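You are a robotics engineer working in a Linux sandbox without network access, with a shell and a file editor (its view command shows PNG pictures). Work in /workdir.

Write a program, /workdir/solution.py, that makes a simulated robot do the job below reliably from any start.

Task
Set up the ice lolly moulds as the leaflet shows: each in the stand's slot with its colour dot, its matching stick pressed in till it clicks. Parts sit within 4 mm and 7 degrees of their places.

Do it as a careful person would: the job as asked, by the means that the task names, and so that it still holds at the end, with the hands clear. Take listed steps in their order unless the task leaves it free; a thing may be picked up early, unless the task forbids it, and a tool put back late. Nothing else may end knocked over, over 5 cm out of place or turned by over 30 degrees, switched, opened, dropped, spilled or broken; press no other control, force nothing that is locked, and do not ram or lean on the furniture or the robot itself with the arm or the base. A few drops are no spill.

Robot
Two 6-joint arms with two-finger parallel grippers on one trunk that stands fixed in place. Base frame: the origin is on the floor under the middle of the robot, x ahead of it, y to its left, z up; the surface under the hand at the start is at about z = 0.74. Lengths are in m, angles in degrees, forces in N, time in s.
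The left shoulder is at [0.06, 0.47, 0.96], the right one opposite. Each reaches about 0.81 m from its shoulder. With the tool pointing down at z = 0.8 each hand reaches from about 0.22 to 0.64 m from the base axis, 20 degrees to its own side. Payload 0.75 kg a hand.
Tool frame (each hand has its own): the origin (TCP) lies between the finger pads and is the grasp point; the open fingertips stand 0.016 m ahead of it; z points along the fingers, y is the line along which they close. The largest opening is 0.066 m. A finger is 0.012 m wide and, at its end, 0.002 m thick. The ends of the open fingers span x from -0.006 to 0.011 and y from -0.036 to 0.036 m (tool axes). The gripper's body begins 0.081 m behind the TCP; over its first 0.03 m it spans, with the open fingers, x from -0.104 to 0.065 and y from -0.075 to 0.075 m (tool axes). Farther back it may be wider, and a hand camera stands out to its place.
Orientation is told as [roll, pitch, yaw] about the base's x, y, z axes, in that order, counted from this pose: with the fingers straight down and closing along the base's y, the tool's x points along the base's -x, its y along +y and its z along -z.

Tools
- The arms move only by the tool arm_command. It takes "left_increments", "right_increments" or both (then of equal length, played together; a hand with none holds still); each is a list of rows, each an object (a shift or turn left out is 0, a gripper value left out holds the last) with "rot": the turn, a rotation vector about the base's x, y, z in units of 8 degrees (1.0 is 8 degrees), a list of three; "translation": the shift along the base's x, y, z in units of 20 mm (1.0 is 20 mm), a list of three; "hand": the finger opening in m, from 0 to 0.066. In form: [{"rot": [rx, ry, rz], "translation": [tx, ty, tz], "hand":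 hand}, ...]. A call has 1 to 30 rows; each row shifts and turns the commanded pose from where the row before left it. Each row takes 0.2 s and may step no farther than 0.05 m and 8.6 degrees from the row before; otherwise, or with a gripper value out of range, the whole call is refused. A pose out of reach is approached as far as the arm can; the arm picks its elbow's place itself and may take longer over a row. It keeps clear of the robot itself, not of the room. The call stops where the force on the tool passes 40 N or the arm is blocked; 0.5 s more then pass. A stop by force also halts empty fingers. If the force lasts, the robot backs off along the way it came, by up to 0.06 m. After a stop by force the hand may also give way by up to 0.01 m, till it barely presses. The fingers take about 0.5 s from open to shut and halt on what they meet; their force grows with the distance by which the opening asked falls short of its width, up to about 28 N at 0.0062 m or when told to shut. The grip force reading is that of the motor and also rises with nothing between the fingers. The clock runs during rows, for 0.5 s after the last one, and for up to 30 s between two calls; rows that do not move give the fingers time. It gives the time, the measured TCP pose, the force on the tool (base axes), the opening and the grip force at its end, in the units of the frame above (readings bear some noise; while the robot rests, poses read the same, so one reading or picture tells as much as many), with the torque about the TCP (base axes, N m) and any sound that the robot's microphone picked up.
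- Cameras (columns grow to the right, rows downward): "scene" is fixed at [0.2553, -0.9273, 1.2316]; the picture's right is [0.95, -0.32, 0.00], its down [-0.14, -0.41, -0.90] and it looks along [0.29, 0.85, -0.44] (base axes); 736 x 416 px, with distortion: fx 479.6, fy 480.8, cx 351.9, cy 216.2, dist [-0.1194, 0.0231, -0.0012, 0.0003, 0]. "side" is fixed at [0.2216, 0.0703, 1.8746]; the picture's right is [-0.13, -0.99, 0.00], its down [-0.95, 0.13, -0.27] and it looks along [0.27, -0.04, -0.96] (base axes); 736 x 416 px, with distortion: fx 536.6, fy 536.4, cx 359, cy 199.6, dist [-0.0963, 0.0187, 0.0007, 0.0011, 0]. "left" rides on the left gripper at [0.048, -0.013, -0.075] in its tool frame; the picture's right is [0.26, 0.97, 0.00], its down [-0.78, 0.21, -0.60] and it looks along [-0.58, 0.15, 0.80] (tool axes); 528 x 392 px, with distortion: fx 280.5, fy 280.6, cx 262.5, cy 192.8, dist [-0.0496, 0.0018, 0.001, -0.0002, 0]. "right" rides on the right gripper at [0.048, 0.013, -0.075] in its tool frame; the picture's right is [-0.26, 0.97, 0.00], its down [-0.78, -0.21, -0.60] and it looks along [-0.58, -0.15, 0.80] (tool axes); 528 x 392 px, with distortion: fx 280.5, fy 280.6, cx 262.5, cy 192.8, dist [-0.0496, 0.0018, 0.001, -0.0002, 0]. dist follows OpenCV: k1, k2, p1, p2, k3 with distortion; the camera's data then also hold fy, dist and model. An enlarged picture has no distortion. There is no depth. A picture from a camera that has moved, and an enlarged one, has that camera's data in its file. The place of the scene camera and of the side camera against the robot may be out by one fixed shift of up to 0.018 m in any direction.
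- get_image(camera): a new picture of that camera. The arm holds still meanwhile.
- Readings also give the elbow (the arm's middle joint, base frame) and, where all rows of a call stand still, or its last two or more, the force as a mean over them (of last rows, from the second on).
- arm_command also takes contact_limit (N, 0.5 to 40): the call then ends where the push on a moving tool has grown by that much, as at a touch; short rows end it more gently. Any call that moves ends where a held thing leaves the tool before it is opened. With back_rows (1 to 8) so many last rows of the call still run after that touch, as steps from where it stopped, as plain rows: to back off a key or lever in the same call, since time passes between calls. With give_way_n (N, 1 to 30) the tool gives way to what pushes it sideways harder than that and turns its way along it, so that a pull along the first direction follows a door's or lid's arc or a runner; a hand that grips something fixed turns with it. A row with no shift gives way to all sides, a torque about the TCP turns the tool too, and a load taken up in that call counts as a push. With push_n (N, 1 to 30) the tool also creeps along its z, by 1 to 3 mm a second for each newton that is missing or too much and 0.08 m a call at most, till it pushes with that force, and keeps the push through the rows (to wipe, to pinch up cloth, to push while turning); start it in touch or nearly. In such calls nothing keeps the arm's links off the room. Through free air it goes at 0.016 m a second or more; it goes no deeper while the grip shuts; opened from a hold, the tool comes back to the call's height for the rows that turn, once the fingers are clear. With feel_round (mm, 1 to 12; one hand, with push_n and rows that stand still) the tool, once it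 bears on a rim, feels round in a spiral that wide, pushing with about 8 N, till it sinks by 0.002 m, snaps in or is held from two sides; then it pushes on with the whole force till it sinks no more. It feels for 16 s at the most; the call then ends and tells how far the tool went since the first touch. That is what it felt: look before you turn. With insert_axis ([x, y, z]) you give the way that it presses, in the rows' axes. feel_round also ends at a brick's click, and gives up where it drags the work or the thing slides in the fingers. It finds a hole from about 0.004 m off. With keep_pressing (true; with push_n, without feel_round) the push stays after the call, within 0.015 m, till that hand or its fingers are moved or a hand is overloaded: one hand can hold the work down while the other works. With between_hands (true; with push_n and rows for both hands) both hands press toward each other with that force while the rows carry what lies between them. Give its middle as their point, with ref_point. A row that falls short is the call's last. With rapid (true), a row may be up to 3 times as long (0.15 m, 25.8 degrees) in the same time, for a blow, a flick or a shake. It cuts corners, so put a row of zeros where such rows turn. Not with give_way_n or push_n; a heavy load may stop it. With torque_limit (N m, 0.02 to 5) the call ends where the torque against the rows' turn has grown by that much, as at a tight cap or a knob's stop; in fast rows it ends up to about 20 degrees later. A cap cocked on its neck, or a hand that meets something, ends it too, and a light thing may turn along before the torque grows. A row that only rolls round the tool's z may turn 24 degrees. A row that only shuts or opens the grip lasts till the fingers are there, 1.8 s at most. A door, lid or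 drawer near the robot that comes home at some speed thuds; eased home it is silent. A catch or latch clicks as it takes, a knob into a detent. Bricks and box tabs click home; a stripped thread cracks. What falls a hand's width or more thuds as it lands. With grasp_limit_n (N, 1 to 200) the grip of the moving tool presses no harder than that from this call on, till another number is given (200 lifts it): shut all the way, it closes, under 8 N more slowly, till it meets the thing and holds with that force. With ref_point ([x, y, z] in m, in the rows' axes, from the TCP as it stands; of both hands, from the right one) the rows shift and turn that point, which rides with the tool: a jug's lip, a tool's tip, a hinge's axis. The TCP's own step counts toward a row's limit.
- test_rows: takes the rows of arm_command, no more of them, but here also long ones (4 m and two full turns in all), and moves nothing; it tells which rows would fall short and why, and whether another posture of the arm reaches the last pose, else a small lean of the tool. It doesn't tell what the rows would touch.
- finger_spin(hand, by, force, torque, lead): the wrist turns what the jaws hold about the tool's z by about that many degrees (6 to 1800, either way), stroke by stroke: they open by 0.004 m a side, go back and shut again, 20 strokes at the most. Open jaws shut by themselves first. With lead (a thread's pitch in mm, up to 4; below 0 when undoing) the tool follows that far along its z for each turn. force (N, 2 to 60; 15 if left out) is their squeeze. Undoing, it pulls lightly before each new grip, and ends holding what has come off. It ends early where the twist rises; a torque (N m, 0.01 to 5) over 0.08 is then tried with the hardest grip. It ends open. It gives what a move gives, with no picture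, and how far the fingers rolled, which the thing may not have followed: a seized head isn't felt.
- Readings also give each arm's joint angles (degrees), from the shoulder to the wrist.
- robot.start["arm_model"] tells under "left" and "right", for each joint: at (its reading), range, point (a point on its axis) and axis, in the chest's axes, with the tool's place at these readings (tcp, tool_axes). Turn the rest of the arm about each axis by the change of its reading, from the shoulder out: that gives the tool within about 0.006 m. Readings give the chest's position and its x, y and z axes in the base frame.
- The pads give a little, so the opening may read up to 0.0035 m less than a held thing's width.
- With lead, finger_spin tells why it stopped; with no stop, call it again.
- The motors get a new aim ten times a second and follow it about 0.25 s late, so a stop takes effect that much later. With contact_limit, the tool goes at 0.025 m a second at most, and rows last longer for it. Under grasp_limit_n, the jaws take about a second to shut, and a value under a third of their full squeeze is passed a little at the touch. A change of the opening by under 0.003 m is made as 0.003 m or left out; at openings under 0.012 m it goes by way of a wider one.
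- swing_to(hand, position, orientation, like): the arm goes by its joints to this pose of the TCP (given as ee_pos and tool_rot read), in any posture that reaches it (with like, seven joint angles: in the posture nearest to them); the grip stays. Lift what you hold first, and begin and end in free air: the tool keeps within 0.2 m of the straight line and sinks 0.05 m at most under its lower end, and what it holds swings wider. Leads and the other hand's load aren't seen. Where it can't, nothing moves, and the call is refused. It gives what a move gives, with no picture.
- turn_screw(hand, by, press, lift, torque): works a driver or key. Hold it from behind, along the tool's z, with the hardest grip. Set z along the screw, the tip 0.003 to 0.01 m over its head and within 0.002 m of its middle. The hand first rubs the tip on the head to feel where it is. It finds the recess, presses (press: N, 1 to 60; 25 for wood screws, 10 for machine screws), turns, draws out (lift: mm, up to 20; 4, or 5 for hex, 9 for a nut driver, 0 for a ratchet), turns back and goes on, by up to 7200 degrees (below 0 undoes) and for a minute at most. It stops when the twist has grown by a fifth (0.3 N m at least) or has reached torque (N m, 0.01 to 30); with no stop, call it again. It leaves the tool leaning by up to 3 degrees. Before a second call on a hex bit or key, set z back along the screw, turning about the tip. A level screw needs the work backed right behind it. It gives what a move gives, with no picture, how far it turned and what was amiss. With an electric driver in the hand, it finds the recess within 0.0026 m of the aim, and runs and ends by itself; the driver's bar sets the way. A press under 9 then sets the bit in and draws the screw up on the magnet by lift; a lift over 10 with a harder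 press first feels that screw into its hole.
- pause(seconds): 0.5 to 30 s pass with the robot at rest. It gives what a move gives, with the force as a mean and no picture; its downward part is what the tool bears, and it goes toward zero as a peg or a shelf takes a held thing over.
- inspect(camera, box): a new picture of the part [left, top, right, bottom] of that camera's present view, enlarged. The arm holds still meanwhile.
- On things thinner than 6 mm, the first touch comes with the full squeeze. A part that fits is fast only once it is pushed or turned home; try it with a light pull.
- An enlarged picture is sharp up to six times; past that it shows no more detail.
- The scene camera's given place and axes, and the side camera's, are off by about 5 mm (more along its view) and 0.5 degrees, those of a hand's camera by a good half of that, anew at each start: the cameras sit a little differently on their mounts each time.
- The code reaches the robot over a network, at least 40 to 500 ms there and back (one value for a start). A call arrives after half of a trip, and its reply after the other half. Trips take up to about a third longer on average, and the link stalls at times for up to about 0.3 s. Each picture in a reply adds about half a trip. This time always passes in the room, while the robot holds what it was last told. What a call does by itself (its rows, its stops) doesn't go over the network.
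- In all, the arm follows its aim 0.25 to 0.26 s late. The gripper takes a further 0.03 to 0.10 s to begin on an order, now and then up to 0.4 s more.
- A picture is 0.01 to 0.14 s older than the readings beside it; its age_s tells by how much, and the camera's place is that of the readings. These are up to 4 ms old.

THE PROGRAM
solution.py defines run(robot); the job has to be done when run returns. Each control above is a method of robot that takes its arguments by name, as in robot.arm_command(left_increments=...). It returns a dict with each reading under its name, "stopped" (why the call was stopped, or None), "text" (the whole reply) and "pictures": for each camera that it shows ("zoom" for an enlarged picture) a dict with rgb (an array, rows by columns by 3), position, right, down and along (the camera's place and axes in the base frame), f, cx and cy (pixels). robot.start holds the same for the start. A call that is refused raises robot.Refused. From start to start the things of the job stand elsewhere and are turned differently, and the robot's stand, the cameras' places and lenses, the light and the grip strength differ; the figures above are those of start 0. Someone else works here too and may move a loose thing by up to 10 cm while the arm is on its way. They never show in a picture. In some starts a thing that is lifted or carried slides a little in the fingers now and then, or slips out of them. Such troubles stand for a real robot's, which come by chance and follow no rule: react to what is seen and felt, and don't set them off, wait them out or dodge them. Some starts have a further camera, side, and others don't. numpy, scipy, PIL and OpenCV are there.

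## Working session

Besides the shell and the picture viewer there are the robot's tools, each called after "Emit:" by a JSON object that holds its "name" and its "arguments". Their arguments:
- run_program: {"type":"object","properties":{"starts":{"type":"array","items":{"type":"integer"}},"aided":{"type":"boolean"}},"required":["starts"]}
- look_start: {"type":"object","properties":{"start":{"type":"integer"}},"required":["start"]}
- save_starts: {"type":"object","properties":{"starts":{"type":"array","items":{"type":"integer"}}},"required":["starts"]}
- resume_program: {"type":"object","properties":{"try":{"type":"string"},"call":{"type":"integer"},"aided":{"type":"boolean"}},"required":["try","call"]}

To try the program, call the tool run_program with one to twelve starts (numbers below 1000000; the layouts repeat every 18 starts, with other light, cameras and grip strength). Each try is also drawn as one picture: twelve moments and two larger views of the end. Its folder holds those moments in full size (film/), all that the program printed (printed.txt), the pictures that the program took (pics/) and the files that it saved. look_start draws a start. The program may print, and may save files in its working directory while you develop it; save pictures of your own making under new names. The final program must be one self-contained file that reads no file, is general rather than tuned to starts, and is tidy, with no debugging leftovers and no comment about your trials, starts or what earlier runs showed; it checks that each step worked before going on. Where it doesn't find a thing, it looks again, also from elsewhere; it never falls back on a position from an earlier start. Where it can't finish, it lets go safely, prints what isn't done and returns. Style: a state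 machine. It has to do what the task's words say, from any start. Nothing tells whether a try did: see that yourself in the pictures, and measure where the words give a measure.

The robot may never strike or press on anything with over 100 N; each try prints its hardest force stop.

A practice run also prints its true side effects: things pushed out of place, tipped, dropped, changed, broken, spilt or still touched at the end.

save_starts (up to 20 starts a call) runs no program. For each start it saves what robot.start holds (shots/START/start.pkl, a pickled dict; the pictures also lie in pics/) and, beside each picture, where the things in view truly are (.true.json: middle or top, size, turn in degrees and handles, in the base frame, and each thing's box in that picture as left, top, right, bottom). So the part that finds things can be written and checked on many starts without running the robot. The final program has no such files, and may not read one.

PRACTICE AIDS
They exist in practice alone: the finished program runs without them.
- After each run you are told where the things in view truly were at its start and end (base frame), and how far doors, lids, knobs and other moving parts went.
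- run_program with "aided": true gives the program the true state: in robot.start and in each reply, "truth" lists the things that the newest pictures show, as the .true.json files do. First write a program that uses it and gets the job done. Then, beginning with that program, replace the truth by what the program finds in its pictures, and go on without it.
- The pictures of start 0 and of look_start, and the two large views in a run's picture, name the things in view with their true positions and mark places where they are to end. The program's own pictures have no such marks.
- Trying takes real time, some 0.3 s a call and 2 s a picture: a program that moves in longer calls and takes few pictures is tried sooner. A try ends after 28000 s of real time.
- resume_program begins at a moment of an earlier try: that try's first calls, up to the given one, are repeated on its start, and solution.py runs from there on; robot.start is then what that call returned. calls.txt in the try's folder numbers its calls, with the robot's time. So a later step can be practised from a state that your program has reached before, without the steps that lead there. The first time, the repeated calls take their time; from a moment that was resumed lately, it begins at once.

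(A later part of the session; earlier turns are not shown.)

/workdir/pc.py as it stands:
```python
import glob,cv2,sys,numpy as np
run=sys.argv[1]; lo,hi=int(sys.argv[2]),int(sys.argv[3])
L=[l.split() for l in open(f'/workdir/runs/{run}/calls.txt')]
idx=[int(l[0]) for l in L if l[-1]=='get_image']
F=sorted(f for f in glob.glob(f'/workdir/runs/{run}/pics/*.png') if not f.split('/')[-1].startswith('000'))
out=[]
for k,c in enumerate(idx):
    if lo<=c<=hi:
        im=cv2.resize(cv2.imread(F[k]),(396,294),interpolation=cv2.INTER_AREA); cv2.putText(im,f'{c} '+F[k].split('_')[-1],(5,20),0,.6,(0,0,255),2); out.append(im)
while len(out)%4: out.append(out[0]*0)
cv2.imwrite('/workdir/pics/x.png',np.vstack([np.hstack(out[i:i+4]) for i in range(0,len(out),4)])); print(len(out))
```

View /workdir/pics/ends.png

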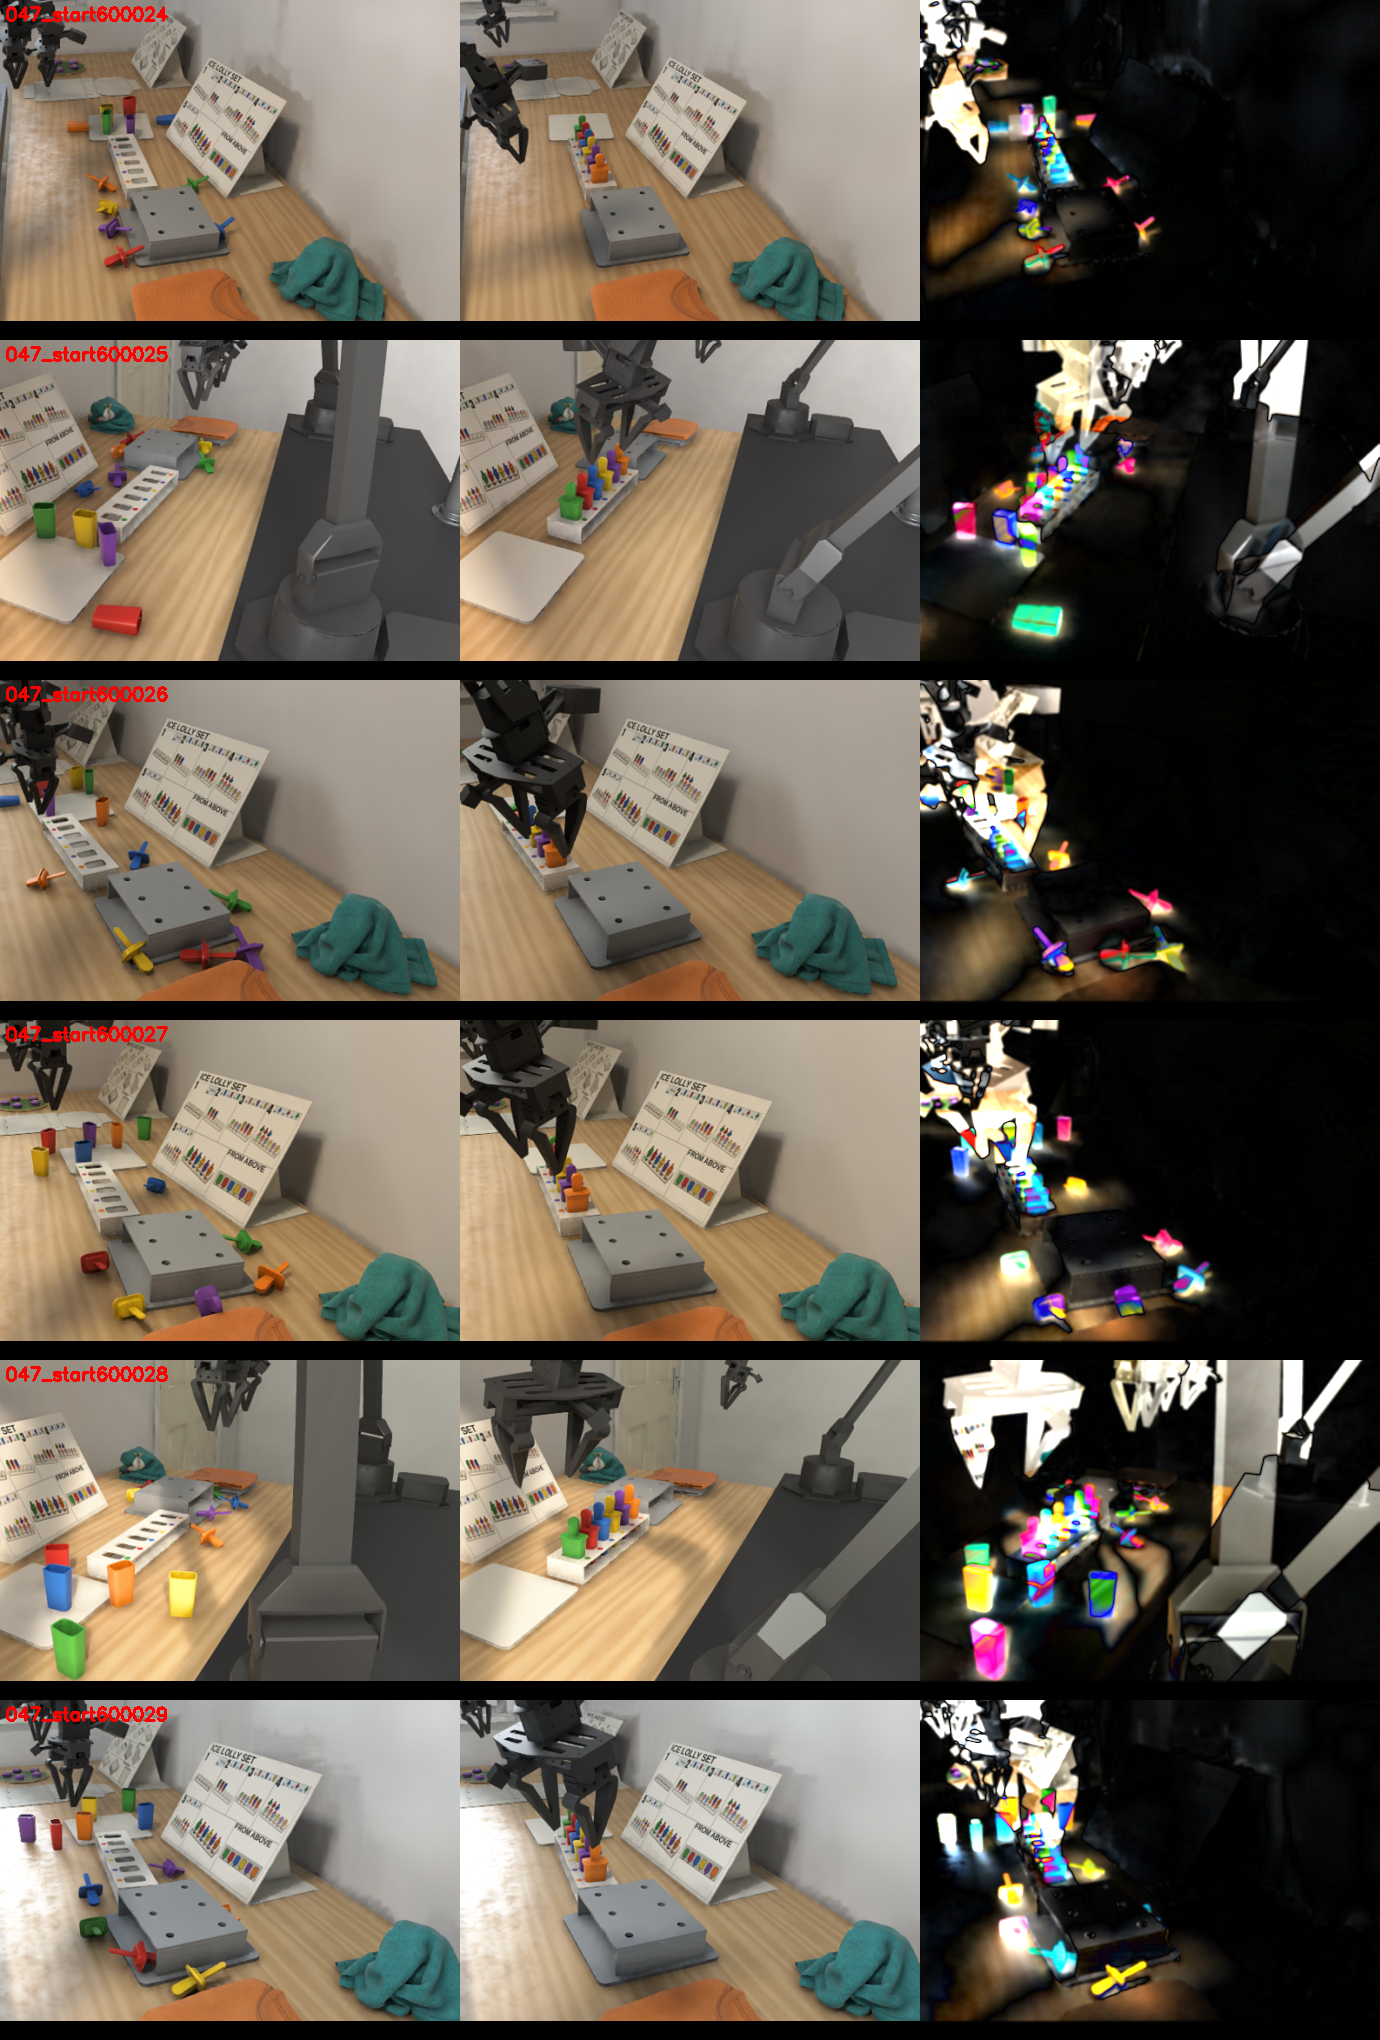

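```bash
cd /workdir && sed -n 2087,2490p solution.py; grep -n -i "debug\|trial\|start [0-9]\|earlier run\|TODO" solution.py; sed -n 680,737p runs/047_start600028/calls.txt | cut -c1-60 | tr '\n' ';'; python pc.py 047_start600028 675 737
```

```text
class Job:
    """The state machine: each state is a method that does one step, checks it and gives the next state."""

    def __init__(self, robot):
        self.robot, self.world = robot, World()
        self.arms = {hand: Arm(robot, hand) for hand in HANDS}
        self.navigator = Navigator(self.world, self.arms)
        self.scout = Scout(self.world, self.arms, self.navigator)
        self.planner = self.part = self.arm = self.outlook = self.reach = self.planned_hold = self.target = None
        self.errands, self.setbacks, self.checks = [], 0, 0

    def run(self):
        state = self.survey
        while state:
            try:
                state = state()
            except (Setback, self.robot.Refused, ValueError, IndexError, cv2.error) as trouble:
                state = self.after(trouble, state)

    def after(self, trouble, state):
        """The state that follows a failed one."""
        print(f"{self.part or 'job'}, {state.__name__}: {trouble}")
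        if self.part:
            self.part.setbacks += 1
        if not self.part or self.part.setbacks > PATIENCE or state == self.recover:
            self.setbacks += 1
        if state in (self.finish, self.let_go):
            return self.let_go if state == self.finish else self.report
        return self.recover if self.setbacks < PATIENCE else self.finish

    def due(self):
        """The parts that are left of the first unfinished step, those that gave little trouble first."""
        for step in self.world.steps():
            left = [part for part in step if not part.seated and part.setbacks < PATIENCE
                    and (part.kind == "mould" or self.world.partner(part).seated)]
            if left:
                return sorted(left, key=lambda part: part.setbacks // 3)
        return []

    def may_seat(self, part):
        return part in self.due() and part not in self.errands

    def plan(self, part):
        self.part, self.outlook = part, self.planner.outlook(part, self.may_seat(part))
        self.reach = self.planner.pick(part, self.outlook)
        return self.reach and self.reach.cost < HOPELESS

    def crooked(self, part):
        rim = pose(p=(0, 0, {"mould": 0.0375, "stick": 0.005}[part.kind]))
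        distance, angle = mismatch(part.T @ rim, self.world.goal(part) @ rim)
        return distance > 3.5 or angle > 5.5

    def tool_for(self, T):
        """The tool pose, near the present one, that brings the held part to pose T."""
        return like(T, self.arm.T @ self.arm.in_hand) @ inverse(self.arm.in_hand)

    def check_grip(self, shot):
        if not self.scout.seen_in_hand(shot, self.arm) or mismatch(self.planned_hold, self.arm.in_hand)[1] > 10:
            raise Setback("it has shifted in the fingers")

    def marks(self, part):
        """Points that a picture should show to tell where the part's place in the stand is."""
        world, slot = self.world, self.world.order.index(part.colour)
        dots = apply(world.stand, DOTS[max(slot - 1, 0):slot + 2])
        if part.seated:
            return np.vstack([corners("seated " + part.kind, world.goal(part)), dots])
        return np.vstack([apply(world.goal(part), ring(15, 23, 0, 8)), dots, dots, dots])

    # ---- states

    def survey(self):
        """Find the stand, the parts and what else is on the table."""
        self.scout.survey()
        self.planner = Planner(self.world, self.arms)
        self.errands = self.planner.hemmed_in()
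        return self.choose

    def choose(self):
        """Find missing parts, then fetch those that would get hemmed in, then follow the leaflet."""
        for self.part in self.world.parts.values():
            if self.part.T is None and self.part.setbacks < PATIENCE:
                return self.search
        self.errands = [part for part in self.errands if part.T is not None and part.setbacks < 3]
        due = self.due()
        if not due:
            self.part = None
            return self.check
        if any(self.plan(part) for part in self.errands + due):
            return self.approach
        self.part = part = due[0]
        self.errands = [other for other in self.world.loose() if other is not part and not other.stops
                        and min(apart(other.T, T)[0] for T in (part.T, self.world.goal(part))) < 120]
        if not self.errands:
            part.lose(part.T)
        raise Setback("there is no way to take it")

    def search(self):
        """Look for a part that has not been found yet, or has gone from where it was."""
        if not self.scout.locate(self.part):
            self.part.setbacks += 2
            raise Setback("it is not to be seen")
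        return self.choose

    def approach(self):
        """Take a good look at the part, then bring the open fingers in front of it."""
        part, self.arm = self.part, self.reach.arm
        self.navigator.make_room_for(self.arm)
        shot = self.scout.view_of(self.arm, part, corners(part.kind, part.T), self.reach.off())
        if not self.scout.recognised(shot, part):
            part.lose(part.T)
            raise Setback("it does not lie as expected")
        part.studied = False
        self.reach = self.planner.pick(part, self.outlook, [self.arm.hand])
        if not self.reach:
            raise Setback("this hand cannot take it")
        self.navigator.travel(self.arm, self.reach.off(), self.reach.opening)
        return self.grasp

    def grasp(self):
        """See that the part is still there, take it and lift it clear."""
        arm, part, reach, planned = self.arm, self.part, self.reach, self.part.T
        if not self.scout.still_there(arm.look(), part):
            part.lose(part.T)
            raise Setback("it has been moved")
        reach.T = part.T @ inverse(planned) @ reach.T
        part.tried.append(reach.T)
        arm.glide(reach.off(0.035))
        arm.ease_to(reach.T, reach.away)
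        arm.settle(reach.T)
        self.shut_on(arm, part.T, reach.grasp)
        arm.glide(*self.planner.way_out(arm))
        return self.carry

    def shut_on(self, arm, T, grasp):
        """Shut the fingers on the part at pose T and check that they meet something of its width."""
        arm.grip(0, SQUEEZE[grasp.feature])
        thickness = next(feature[4] for feature in FEATURES[self.part.kind] if feature[0] == grasp.feature) * MM
        if not max(thickness - 0.006, 0.0005) < arm.opening < grasp.width + 0.008:
            raise Setback("the fingers have not got it")
        arm.hold(self.part, T)

    def carry(self):
        """See how the part lies in the fingers and choose where it goes next."""
        arm, part, planner = self.arm, self.part, self.planner
        if not self.scout.seen_in_hand(arm.look(), arm):
            if arm.opening < 0.0005:
                raise Setback("it has left the fingers")
            if not self.scout.seen_in_hand(self.scout.view(arm, home_of(arm)), arm):
                return self.put_back
        if self.navigator.gaps(arm, arm.q[None])[0] < 0.002:
            arm.glide(*planner.way_out(arm))
        grasp, outlook, self.planned_hold = grasp_of(arm), self.outlook, arm.in_hand
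        costs = planner.lay_costs(arm, part, outlook.stops, grasp)[..., 0]
        costs += np.minimum(outlook.lying, HOPELESS)[:, None]
        stop, turn = best_of(costs)
        options = [(costs[stop, turn], self.set_down, outlook.stops[stop] @ HALF_TURN[turn] @ grasp.T[0])]
        if self.may_seat(part):
            costs = planner.seat_costs(arm, part, grasp)[:, 0]
            options.append((costs.min(), self.aim, self.world.goal(part) @ HALF_TURN[costs.argmin()] @ grasp.T[0]))
            if grasp.feature[0] == "blade":
                cost, *meeting = planner.meeting(arm)
                options.append((cost, self.hand_over, meeting))
        cost, state, self.target = min(options, key=lambda option: option[0])
        return state if np.isfinite(cost) else self.put_back

    def set_down(self):
        """Leave the part on the free table in front, to take it again in a better grasp."""
        arm, part, stop = self.arm, self.part, self.target @ self.arm.in_hand
        self.navigator.make_room_for(arm)
        self.navigator.travel(arm, shifted(self.target, 0.03 * UP))
        self.check_grip(arm.look())
        part.stops += 1
        part.setbacks += part.stops > 2
        self.errands = [other for other in self.errands if other is not part]
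        return self.leave(self.tool_for(stop))

    def put_back(self):
        """With nowhere to take the part in this grasp, lower it as it is onto a free place and start afresh."""
        arm, part = self.arm, self.part
        part.setbacks += 1
        turns = (about(2, np.arange(0, 360, 30)) @ (arm.T @ arm.in_hand)[:3, :3])[:, None]
        poses = resting(part.kind, turns, np.unique(self.outlook.stops[:, :3, 3] * [1, 1, 0], axis=0)).reshape(-1, 4, 4)
        poses = np.vstack([shifted(poses, height * UP) for height in (0, 0.015, 0.03)])
        costs = self.planner.lay_costs(arm, part, poses, grasp_of(arm))[:, 0, 0] + 200 * poses[:, 2, 3]
        self.navigator.make_room_for(arm)
        self.navigator.travel(arm, shifted(poses[costs.argmin()], 0.03 * UP) @ inverse(arm.in_hand))
        self.leave(self.tool_for(poses[costs.argmin()]))
        part.lose(part.T)
        return self.choose

    def leave(self, T):
        """Lower the tool to T, let go and back off."""
        arm = self.arm
        arm.glide(shifted(T, 0.001 * UP), step=6)
        self.part.T, arm.held = arm.T @ arm.in_hand, None
        arm.grip(arm.opening + PLAY)
        arm.glide(backed(arm.T))
        return self.choose

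    def hand_over(self):
        """Hold the stick out by its blade; the other hand takes it by its handle."""
        giver, taker, (meeting, take) = self.arm, self.arms[OTHER[self.arm.hand]], self.target
        grasp = self.planner.takes[np.argmin([mismatch(inverse(take) @ T, np.eye(4))[1] for T in self.planner.takes.T])]

        def taking(short):
            T = backed(giver.T @ giver.in_hand @ take, np.array([[short], [0]]))
            balls = arm_balls(taker, taker.joints(T), grasp.opening())
            if not (clearance(balls, self.world.boxes(self.part)).min() > 0.005 and gap_between(
                    balls, placed(giver.T, hand_balls(giver.hand, giver.opening))).min() > 0):
                raise Setback("it lies badly for the other hand")
            return T[0]

        self.navigator.park(taker)
        self.navigator.travel(giver, meeting)
        self.scout.seen_in_hand(giver.look(), giver)
        self.navigator.travel(taker, taking(0.08), grasp.opening())
        for short, spread in ((0.035, 5), (0.016, 3)):
            if not self.scout.seen_in_hand(taker.look(), giver, ([spread] * 3, [spread] * 3)):
                raise Setback("the taking hand does not see it")
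            taker.glide(taking(short))
        taker.ease_to(taking(0), -taker.T[:3, 2])
        self.shut_on(taker, giver.T @ giver.in_hand, grasp)
        self.arm, giver.held = taker, None
        giver.grip(giver.opening + PLAY)
        giver.glide(backed(giver.T, 0.06))
        taker.take(giver.reply)
        return self.carry

    def aim(self):
        """Hold the part over the stand where both it and its place can be seen, then right over its place."""
        arm, part, world = self.arm, self.part, self.world
        mould, height = world.parts["mould", part.colour], ENTRY[part.kind]
        self.navigator.make_room_for(arm)
        shot = self.scout.view_of(arm, mould, self.marks(mould), shifted(self.target, (height + 0.01) * UP))
        stand_seen = self.scout.stand_seen(shot)
        self.check_grip(shot)
        if part is mould and not stand_seen:
            self.scout.find_stand()
        elif part is not mould and not self.scout.seen_in_slot(shot, mould):
            self.scout.confirm(mould)
        self.target = world.goal(part)
        if part is not mould:
            rim = apply(mould.T, RIM).mean(0)
            self.target = pose(about(2, heading(mould.T[:, 0])), rim - FLANGE.mean(0))
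        if np.isnan(arm.line(shifted(self.tool_for(self.target), height * UP), self.tool_for(self.target))).any():
            raise Setback("its place is out of reach in this grasp")
        self.navigator.make_room_for(arm)
        self.navigator.travel(arm, shifted(self.tool_for(self.target), height * UP))
        return self.insert

    def insert(self):
        """Lower the part into its place. Where it lands on the edge, lift it and try a little to the side."""
        arm, kind = self.arm, self.part.kind
        self.check_grip(arm.look())
        arm.heard_click, aimed = False, self.target
        arm.glide(shifted(self.tool_for(aimed), ENTRY[kind] * UP))
        for hop in HOPS:
            self.target = shifted(aimed, hop)
            T = self.tool_for(self.target)
            arm.ease_to(shifted(T, GATE[kind] * UP))
            arm.glide(shifted(T, INSIDE[kind] * UP), step=4)
            if arm.heard_click or arm.T[2, 3] < T[2, 3] + INSIDE[kind] + 0.004:
                return self.press if kind == "stick" else self.lower
            arm.glide(shifted(T, (GATE[kind] + 0.016) * UP))
            self.check_grip(arm.look())
        raise Setback("it does not go in")

    def lower(self):
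        """Take the part down the rest of the way and check that it has got there."""
        T = self.tool_for(self.target)
        self.arm.glide(shifted(T, 0.001 * UP), step=6)
        if self.arm.T[2, 3] > T[2, 3] + 0.007:
            raise Setback("it does not go down")
        return self.release

    def press(self):
        """Press the stick down harder and harder until it clicks."""
        arm, T = self.arm, self.tool_for(self.target)
        for force in PRESS_FORCES:
            if not arm.heard_click:
                try:
                    arm.press(T, force)
                except Stopped:
                    break
        if not arm.heard_click:
            raise Setback("it does not click")
        return self.release

    def release(self):
        """Let go of the part in its place and back off."""
        arm = self.arm
        arm.relax()
        self.part.T, arm.held = arm.T @ arm.in_hand, None
        arm.grip(arm.opening + SEAT_PLAY + 0.001)
        arm.glide(backed(arm.T))
        return self.verify

    def verify(self):
        """See that the part is in its place and upright."""
        arm, part = self.arm, self.part
        part.seated = True
        shot = self.scout.view_of(arm, part, self.marks(part), shifted(arm.T, 0.02 * UP))
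        if not (self.scout.stand_seen(shot) and self.scout.seen_in_slot(shot, part)):
            self.scout.confirm(part)
        if self.crooked(part) and part.setbacks < PATIENCE:
            part.setbacks += 1
            return self.straighten
        return self.choose

    def straighten(self):
        """Take hold of a part that is crooked in the stand and set it upright."""
        part, world, planner = self.part, self.world, self.planner
        grasps = planner.square[part.kind]
        costs = np.array([planner.seat_costs(arm, part, grasps) + planner.lay_costs(
            arm, part, like(part.T, world.goal(part))[None], grasps, SEAT_PLAY)[0] for arm in self.arms.values()])
        hand, turn, k = best_of(costs)
        if not np.isfinite(costs.min()):
            raise Setback("no hand gets at it")
        self.arm = arm = self.arms[HANDS[hand]]

        def taking():
            return like(part.T, world.goal(part)) @ HALF_TURN[turn] @ grasps.T[k]

        self.navigator.make_room_for(arm)
        shot = self.scout.view_of(arm, part, self.marks(part), backed(taking()))
        self.scout.stand_seen(shot)
        if not self.scout.seen_in_slot(shot, part):
            return self.verify
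        self.navigator.travel(arm, backed(taking()), planner.widest(arm, part, taking(), grasps[k]))
        arm.ease_to(taking(), -taking()[:3, 2])
        self.shut_on(arm, part.T, grasps[k])
        self.target = world.goal(part)
        arm.glide(shifted(arm.T, 0.003 * UP), shifted(self.tool_for(self.target), 0.005 * UP), step=3)
        arm.settle(shifted(self.tool_for(self.target), 0.005 * UP))
        return self.lower

    def recover(self):
        """See what the hands hold after a setback, get them into free air and go on."""
        reply = self.robot.pause(seconds=1.0)
        for arm in self.arms.values():
            arm.take(reply)
            if arm.held and (arm.opening < 0.0005 or (
                    reply[arm.hand + "_finger_force"] < 2 and not self.scout.seen_in_hand(arm.look(), arm))):
                arm.held.lose(levelled(arm.T, TABLE + 0.025))
                arm.held = None
        for arm in sorted(self.arms.values(), key=lambda arm: arm.held is not None):
            if self.navigator.gaps(arm, arm.q[None])[0] < 0.01:
                arm.relax()
                if arm.held:
                    arm.glide(*self.planner.way_out(arm))
                else:
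                    arm.grip(arm.opening + PLAY)
                    if not np.isnan(arm.joints(backed(arm.T))).any():
                        arm.glide(backed(arm.T))
        for self.arm in self.arms.values():
            if self.arm.held:
                return self.carry
        return self.choose if self.planner else self.survey

    def check(self):
        """Look over the finished stand with each hand and straighten what has been pushed crooked."""
        self.checks += 1
        for self.arm, colours in zip(self.arms.values(), (self.world.order[:3], self.world.order[3:])):
            shots = self.scout.stand_views(self.arm, self.world.stand[:3, 3])
            for colour in colours:
                mould, stick = (self.world.parts[kind, colour] for kind in SOLIDS)
                part, verdicts = stick if stick.seated else mould, []
                for shot in shots if part.seated else ():
                    if self.scout.stand_seen(shot) and self.scout.seen_in_slot(shot, part):
                        verdicts.append(self.crooked(part))
                if part.seated and 2 * sum(verdicts) >= len(verdicts) and self.checks < PATIENCE:
                    self.part = part
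                    return self.straighten
        return self.finish

    def finish(self):
        """Leave whatever is still held on the table and take both hands clear."""
        for self.arm in self.arms.values():
            if self.arm.held:
                self.part = self.arm.held
                self.put_back()
        for arm in self.arms.values():
            self.navigator.park(arm)
        return self.report

    def let_go(self):
        """With no free way to the table, lower what is held until it touches and open the fingers there."""
        for arm in self.arms.values():
            if arm.held:
                height, arm.held = lowest(arm.held.kind, arm.T @ arm.in_hand) - TABLE, None
                with contextlib.suppress(Stopped):
                    arm.glide(shifted(arm.T, -height * UP), contact_limit=20)
                arm.grip(arm.opening + PLAY)
                arm.glide(backed(arm.T))
        return self.report

    def report(self):
        """Print what is not done."""
        left = [str(part) for part in self.world.parts.values() if not part.seated or self.crooked(part)]
        print("Not done: " + ", ".join(left) if left else "All six moulds and sticks are in place.")


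def run(robot):
    Job(robot).run()
680 1433.3 s arm_command;681 1434.9 s arm_command;682 1436.4 s arm_command;683 1437.9 s arm_command;684 1439.4 s arm_command;685 1441.0 s arm_command;686 1442.5 s arm_command;687 1444.0 s arm_command;688 1445.9 s pause;689 1447.4 s arm_command;690 1450.2 s arm_command;691 1450.6 s get_image;692 1453.2 s arm_command;693 1453.6 s get_image;694 1456.4 s arm_command;695 1456.8 s get_image;696 1458.6 s arm_command;697 1460.7 s arm_command;698 1462.5 s arm_command;699 1464.2 s arm_command;700 1466.1 s arm_command;701 1467.6 s arm_command;702 1469.2 s arm_command;703 1470.7 s arm_command;704 1472.0 s arm_command;705 1473.5 s arm_command;706 1476.1 s arm_command;707 1477.8 s arm_command;708 1478.2 s get_image;709 1481.8 s arm_command;710 1486.8 s arm_command;711 1487.2 s get_image;712 1491.3 s arm_command;713 1491.7 s get_image;714 1494.5 s arm_command;715 1494.9 s get_image;716 1498.9 s arm_command;717 1503.6 s arm_command;718 1504.1 s get_image;719 1508.2 s arm_command;720 1508.7 s get_image;721 1511.9 s arm_command;722 1512.5 s get_image;723 1515.7 s arm_command;724 1520.6 s arm_command;725 1521.2 s get_image;726 1525.4 s arm_command;727 1525.8 s get_image;728 1528.5 s arm_command;729 1529.0 s get_image;730 1534.8 s arm_command;731 1539.7 s arm_command;732 1540.1 s get_image;733 1544.2 s arm_command;734 1544.6 s get_image;735 1547.3 s arm_command;736 1547.8 s get_image;737 1553.5 s arm_command;20
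```

View /workdir/pics/x.png

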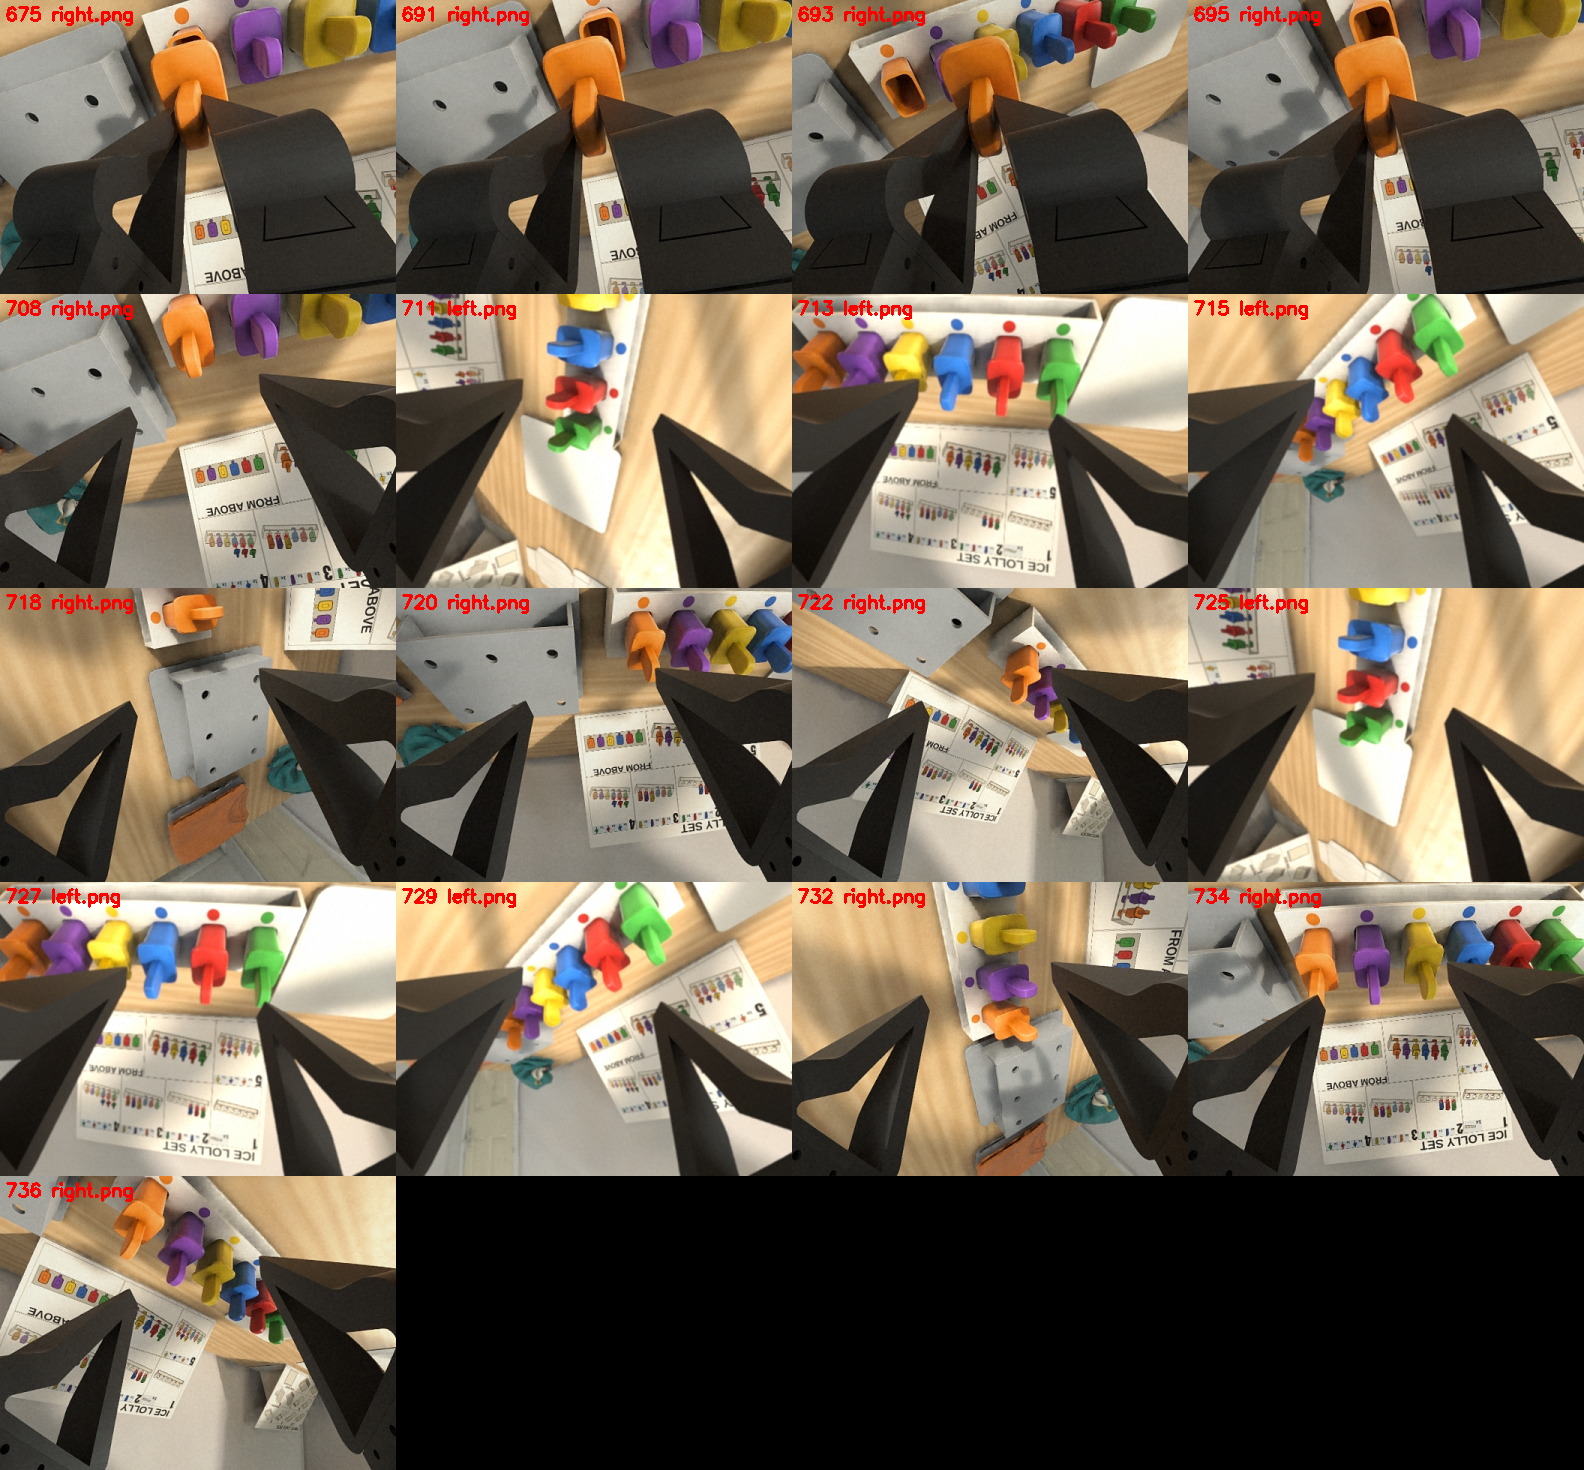

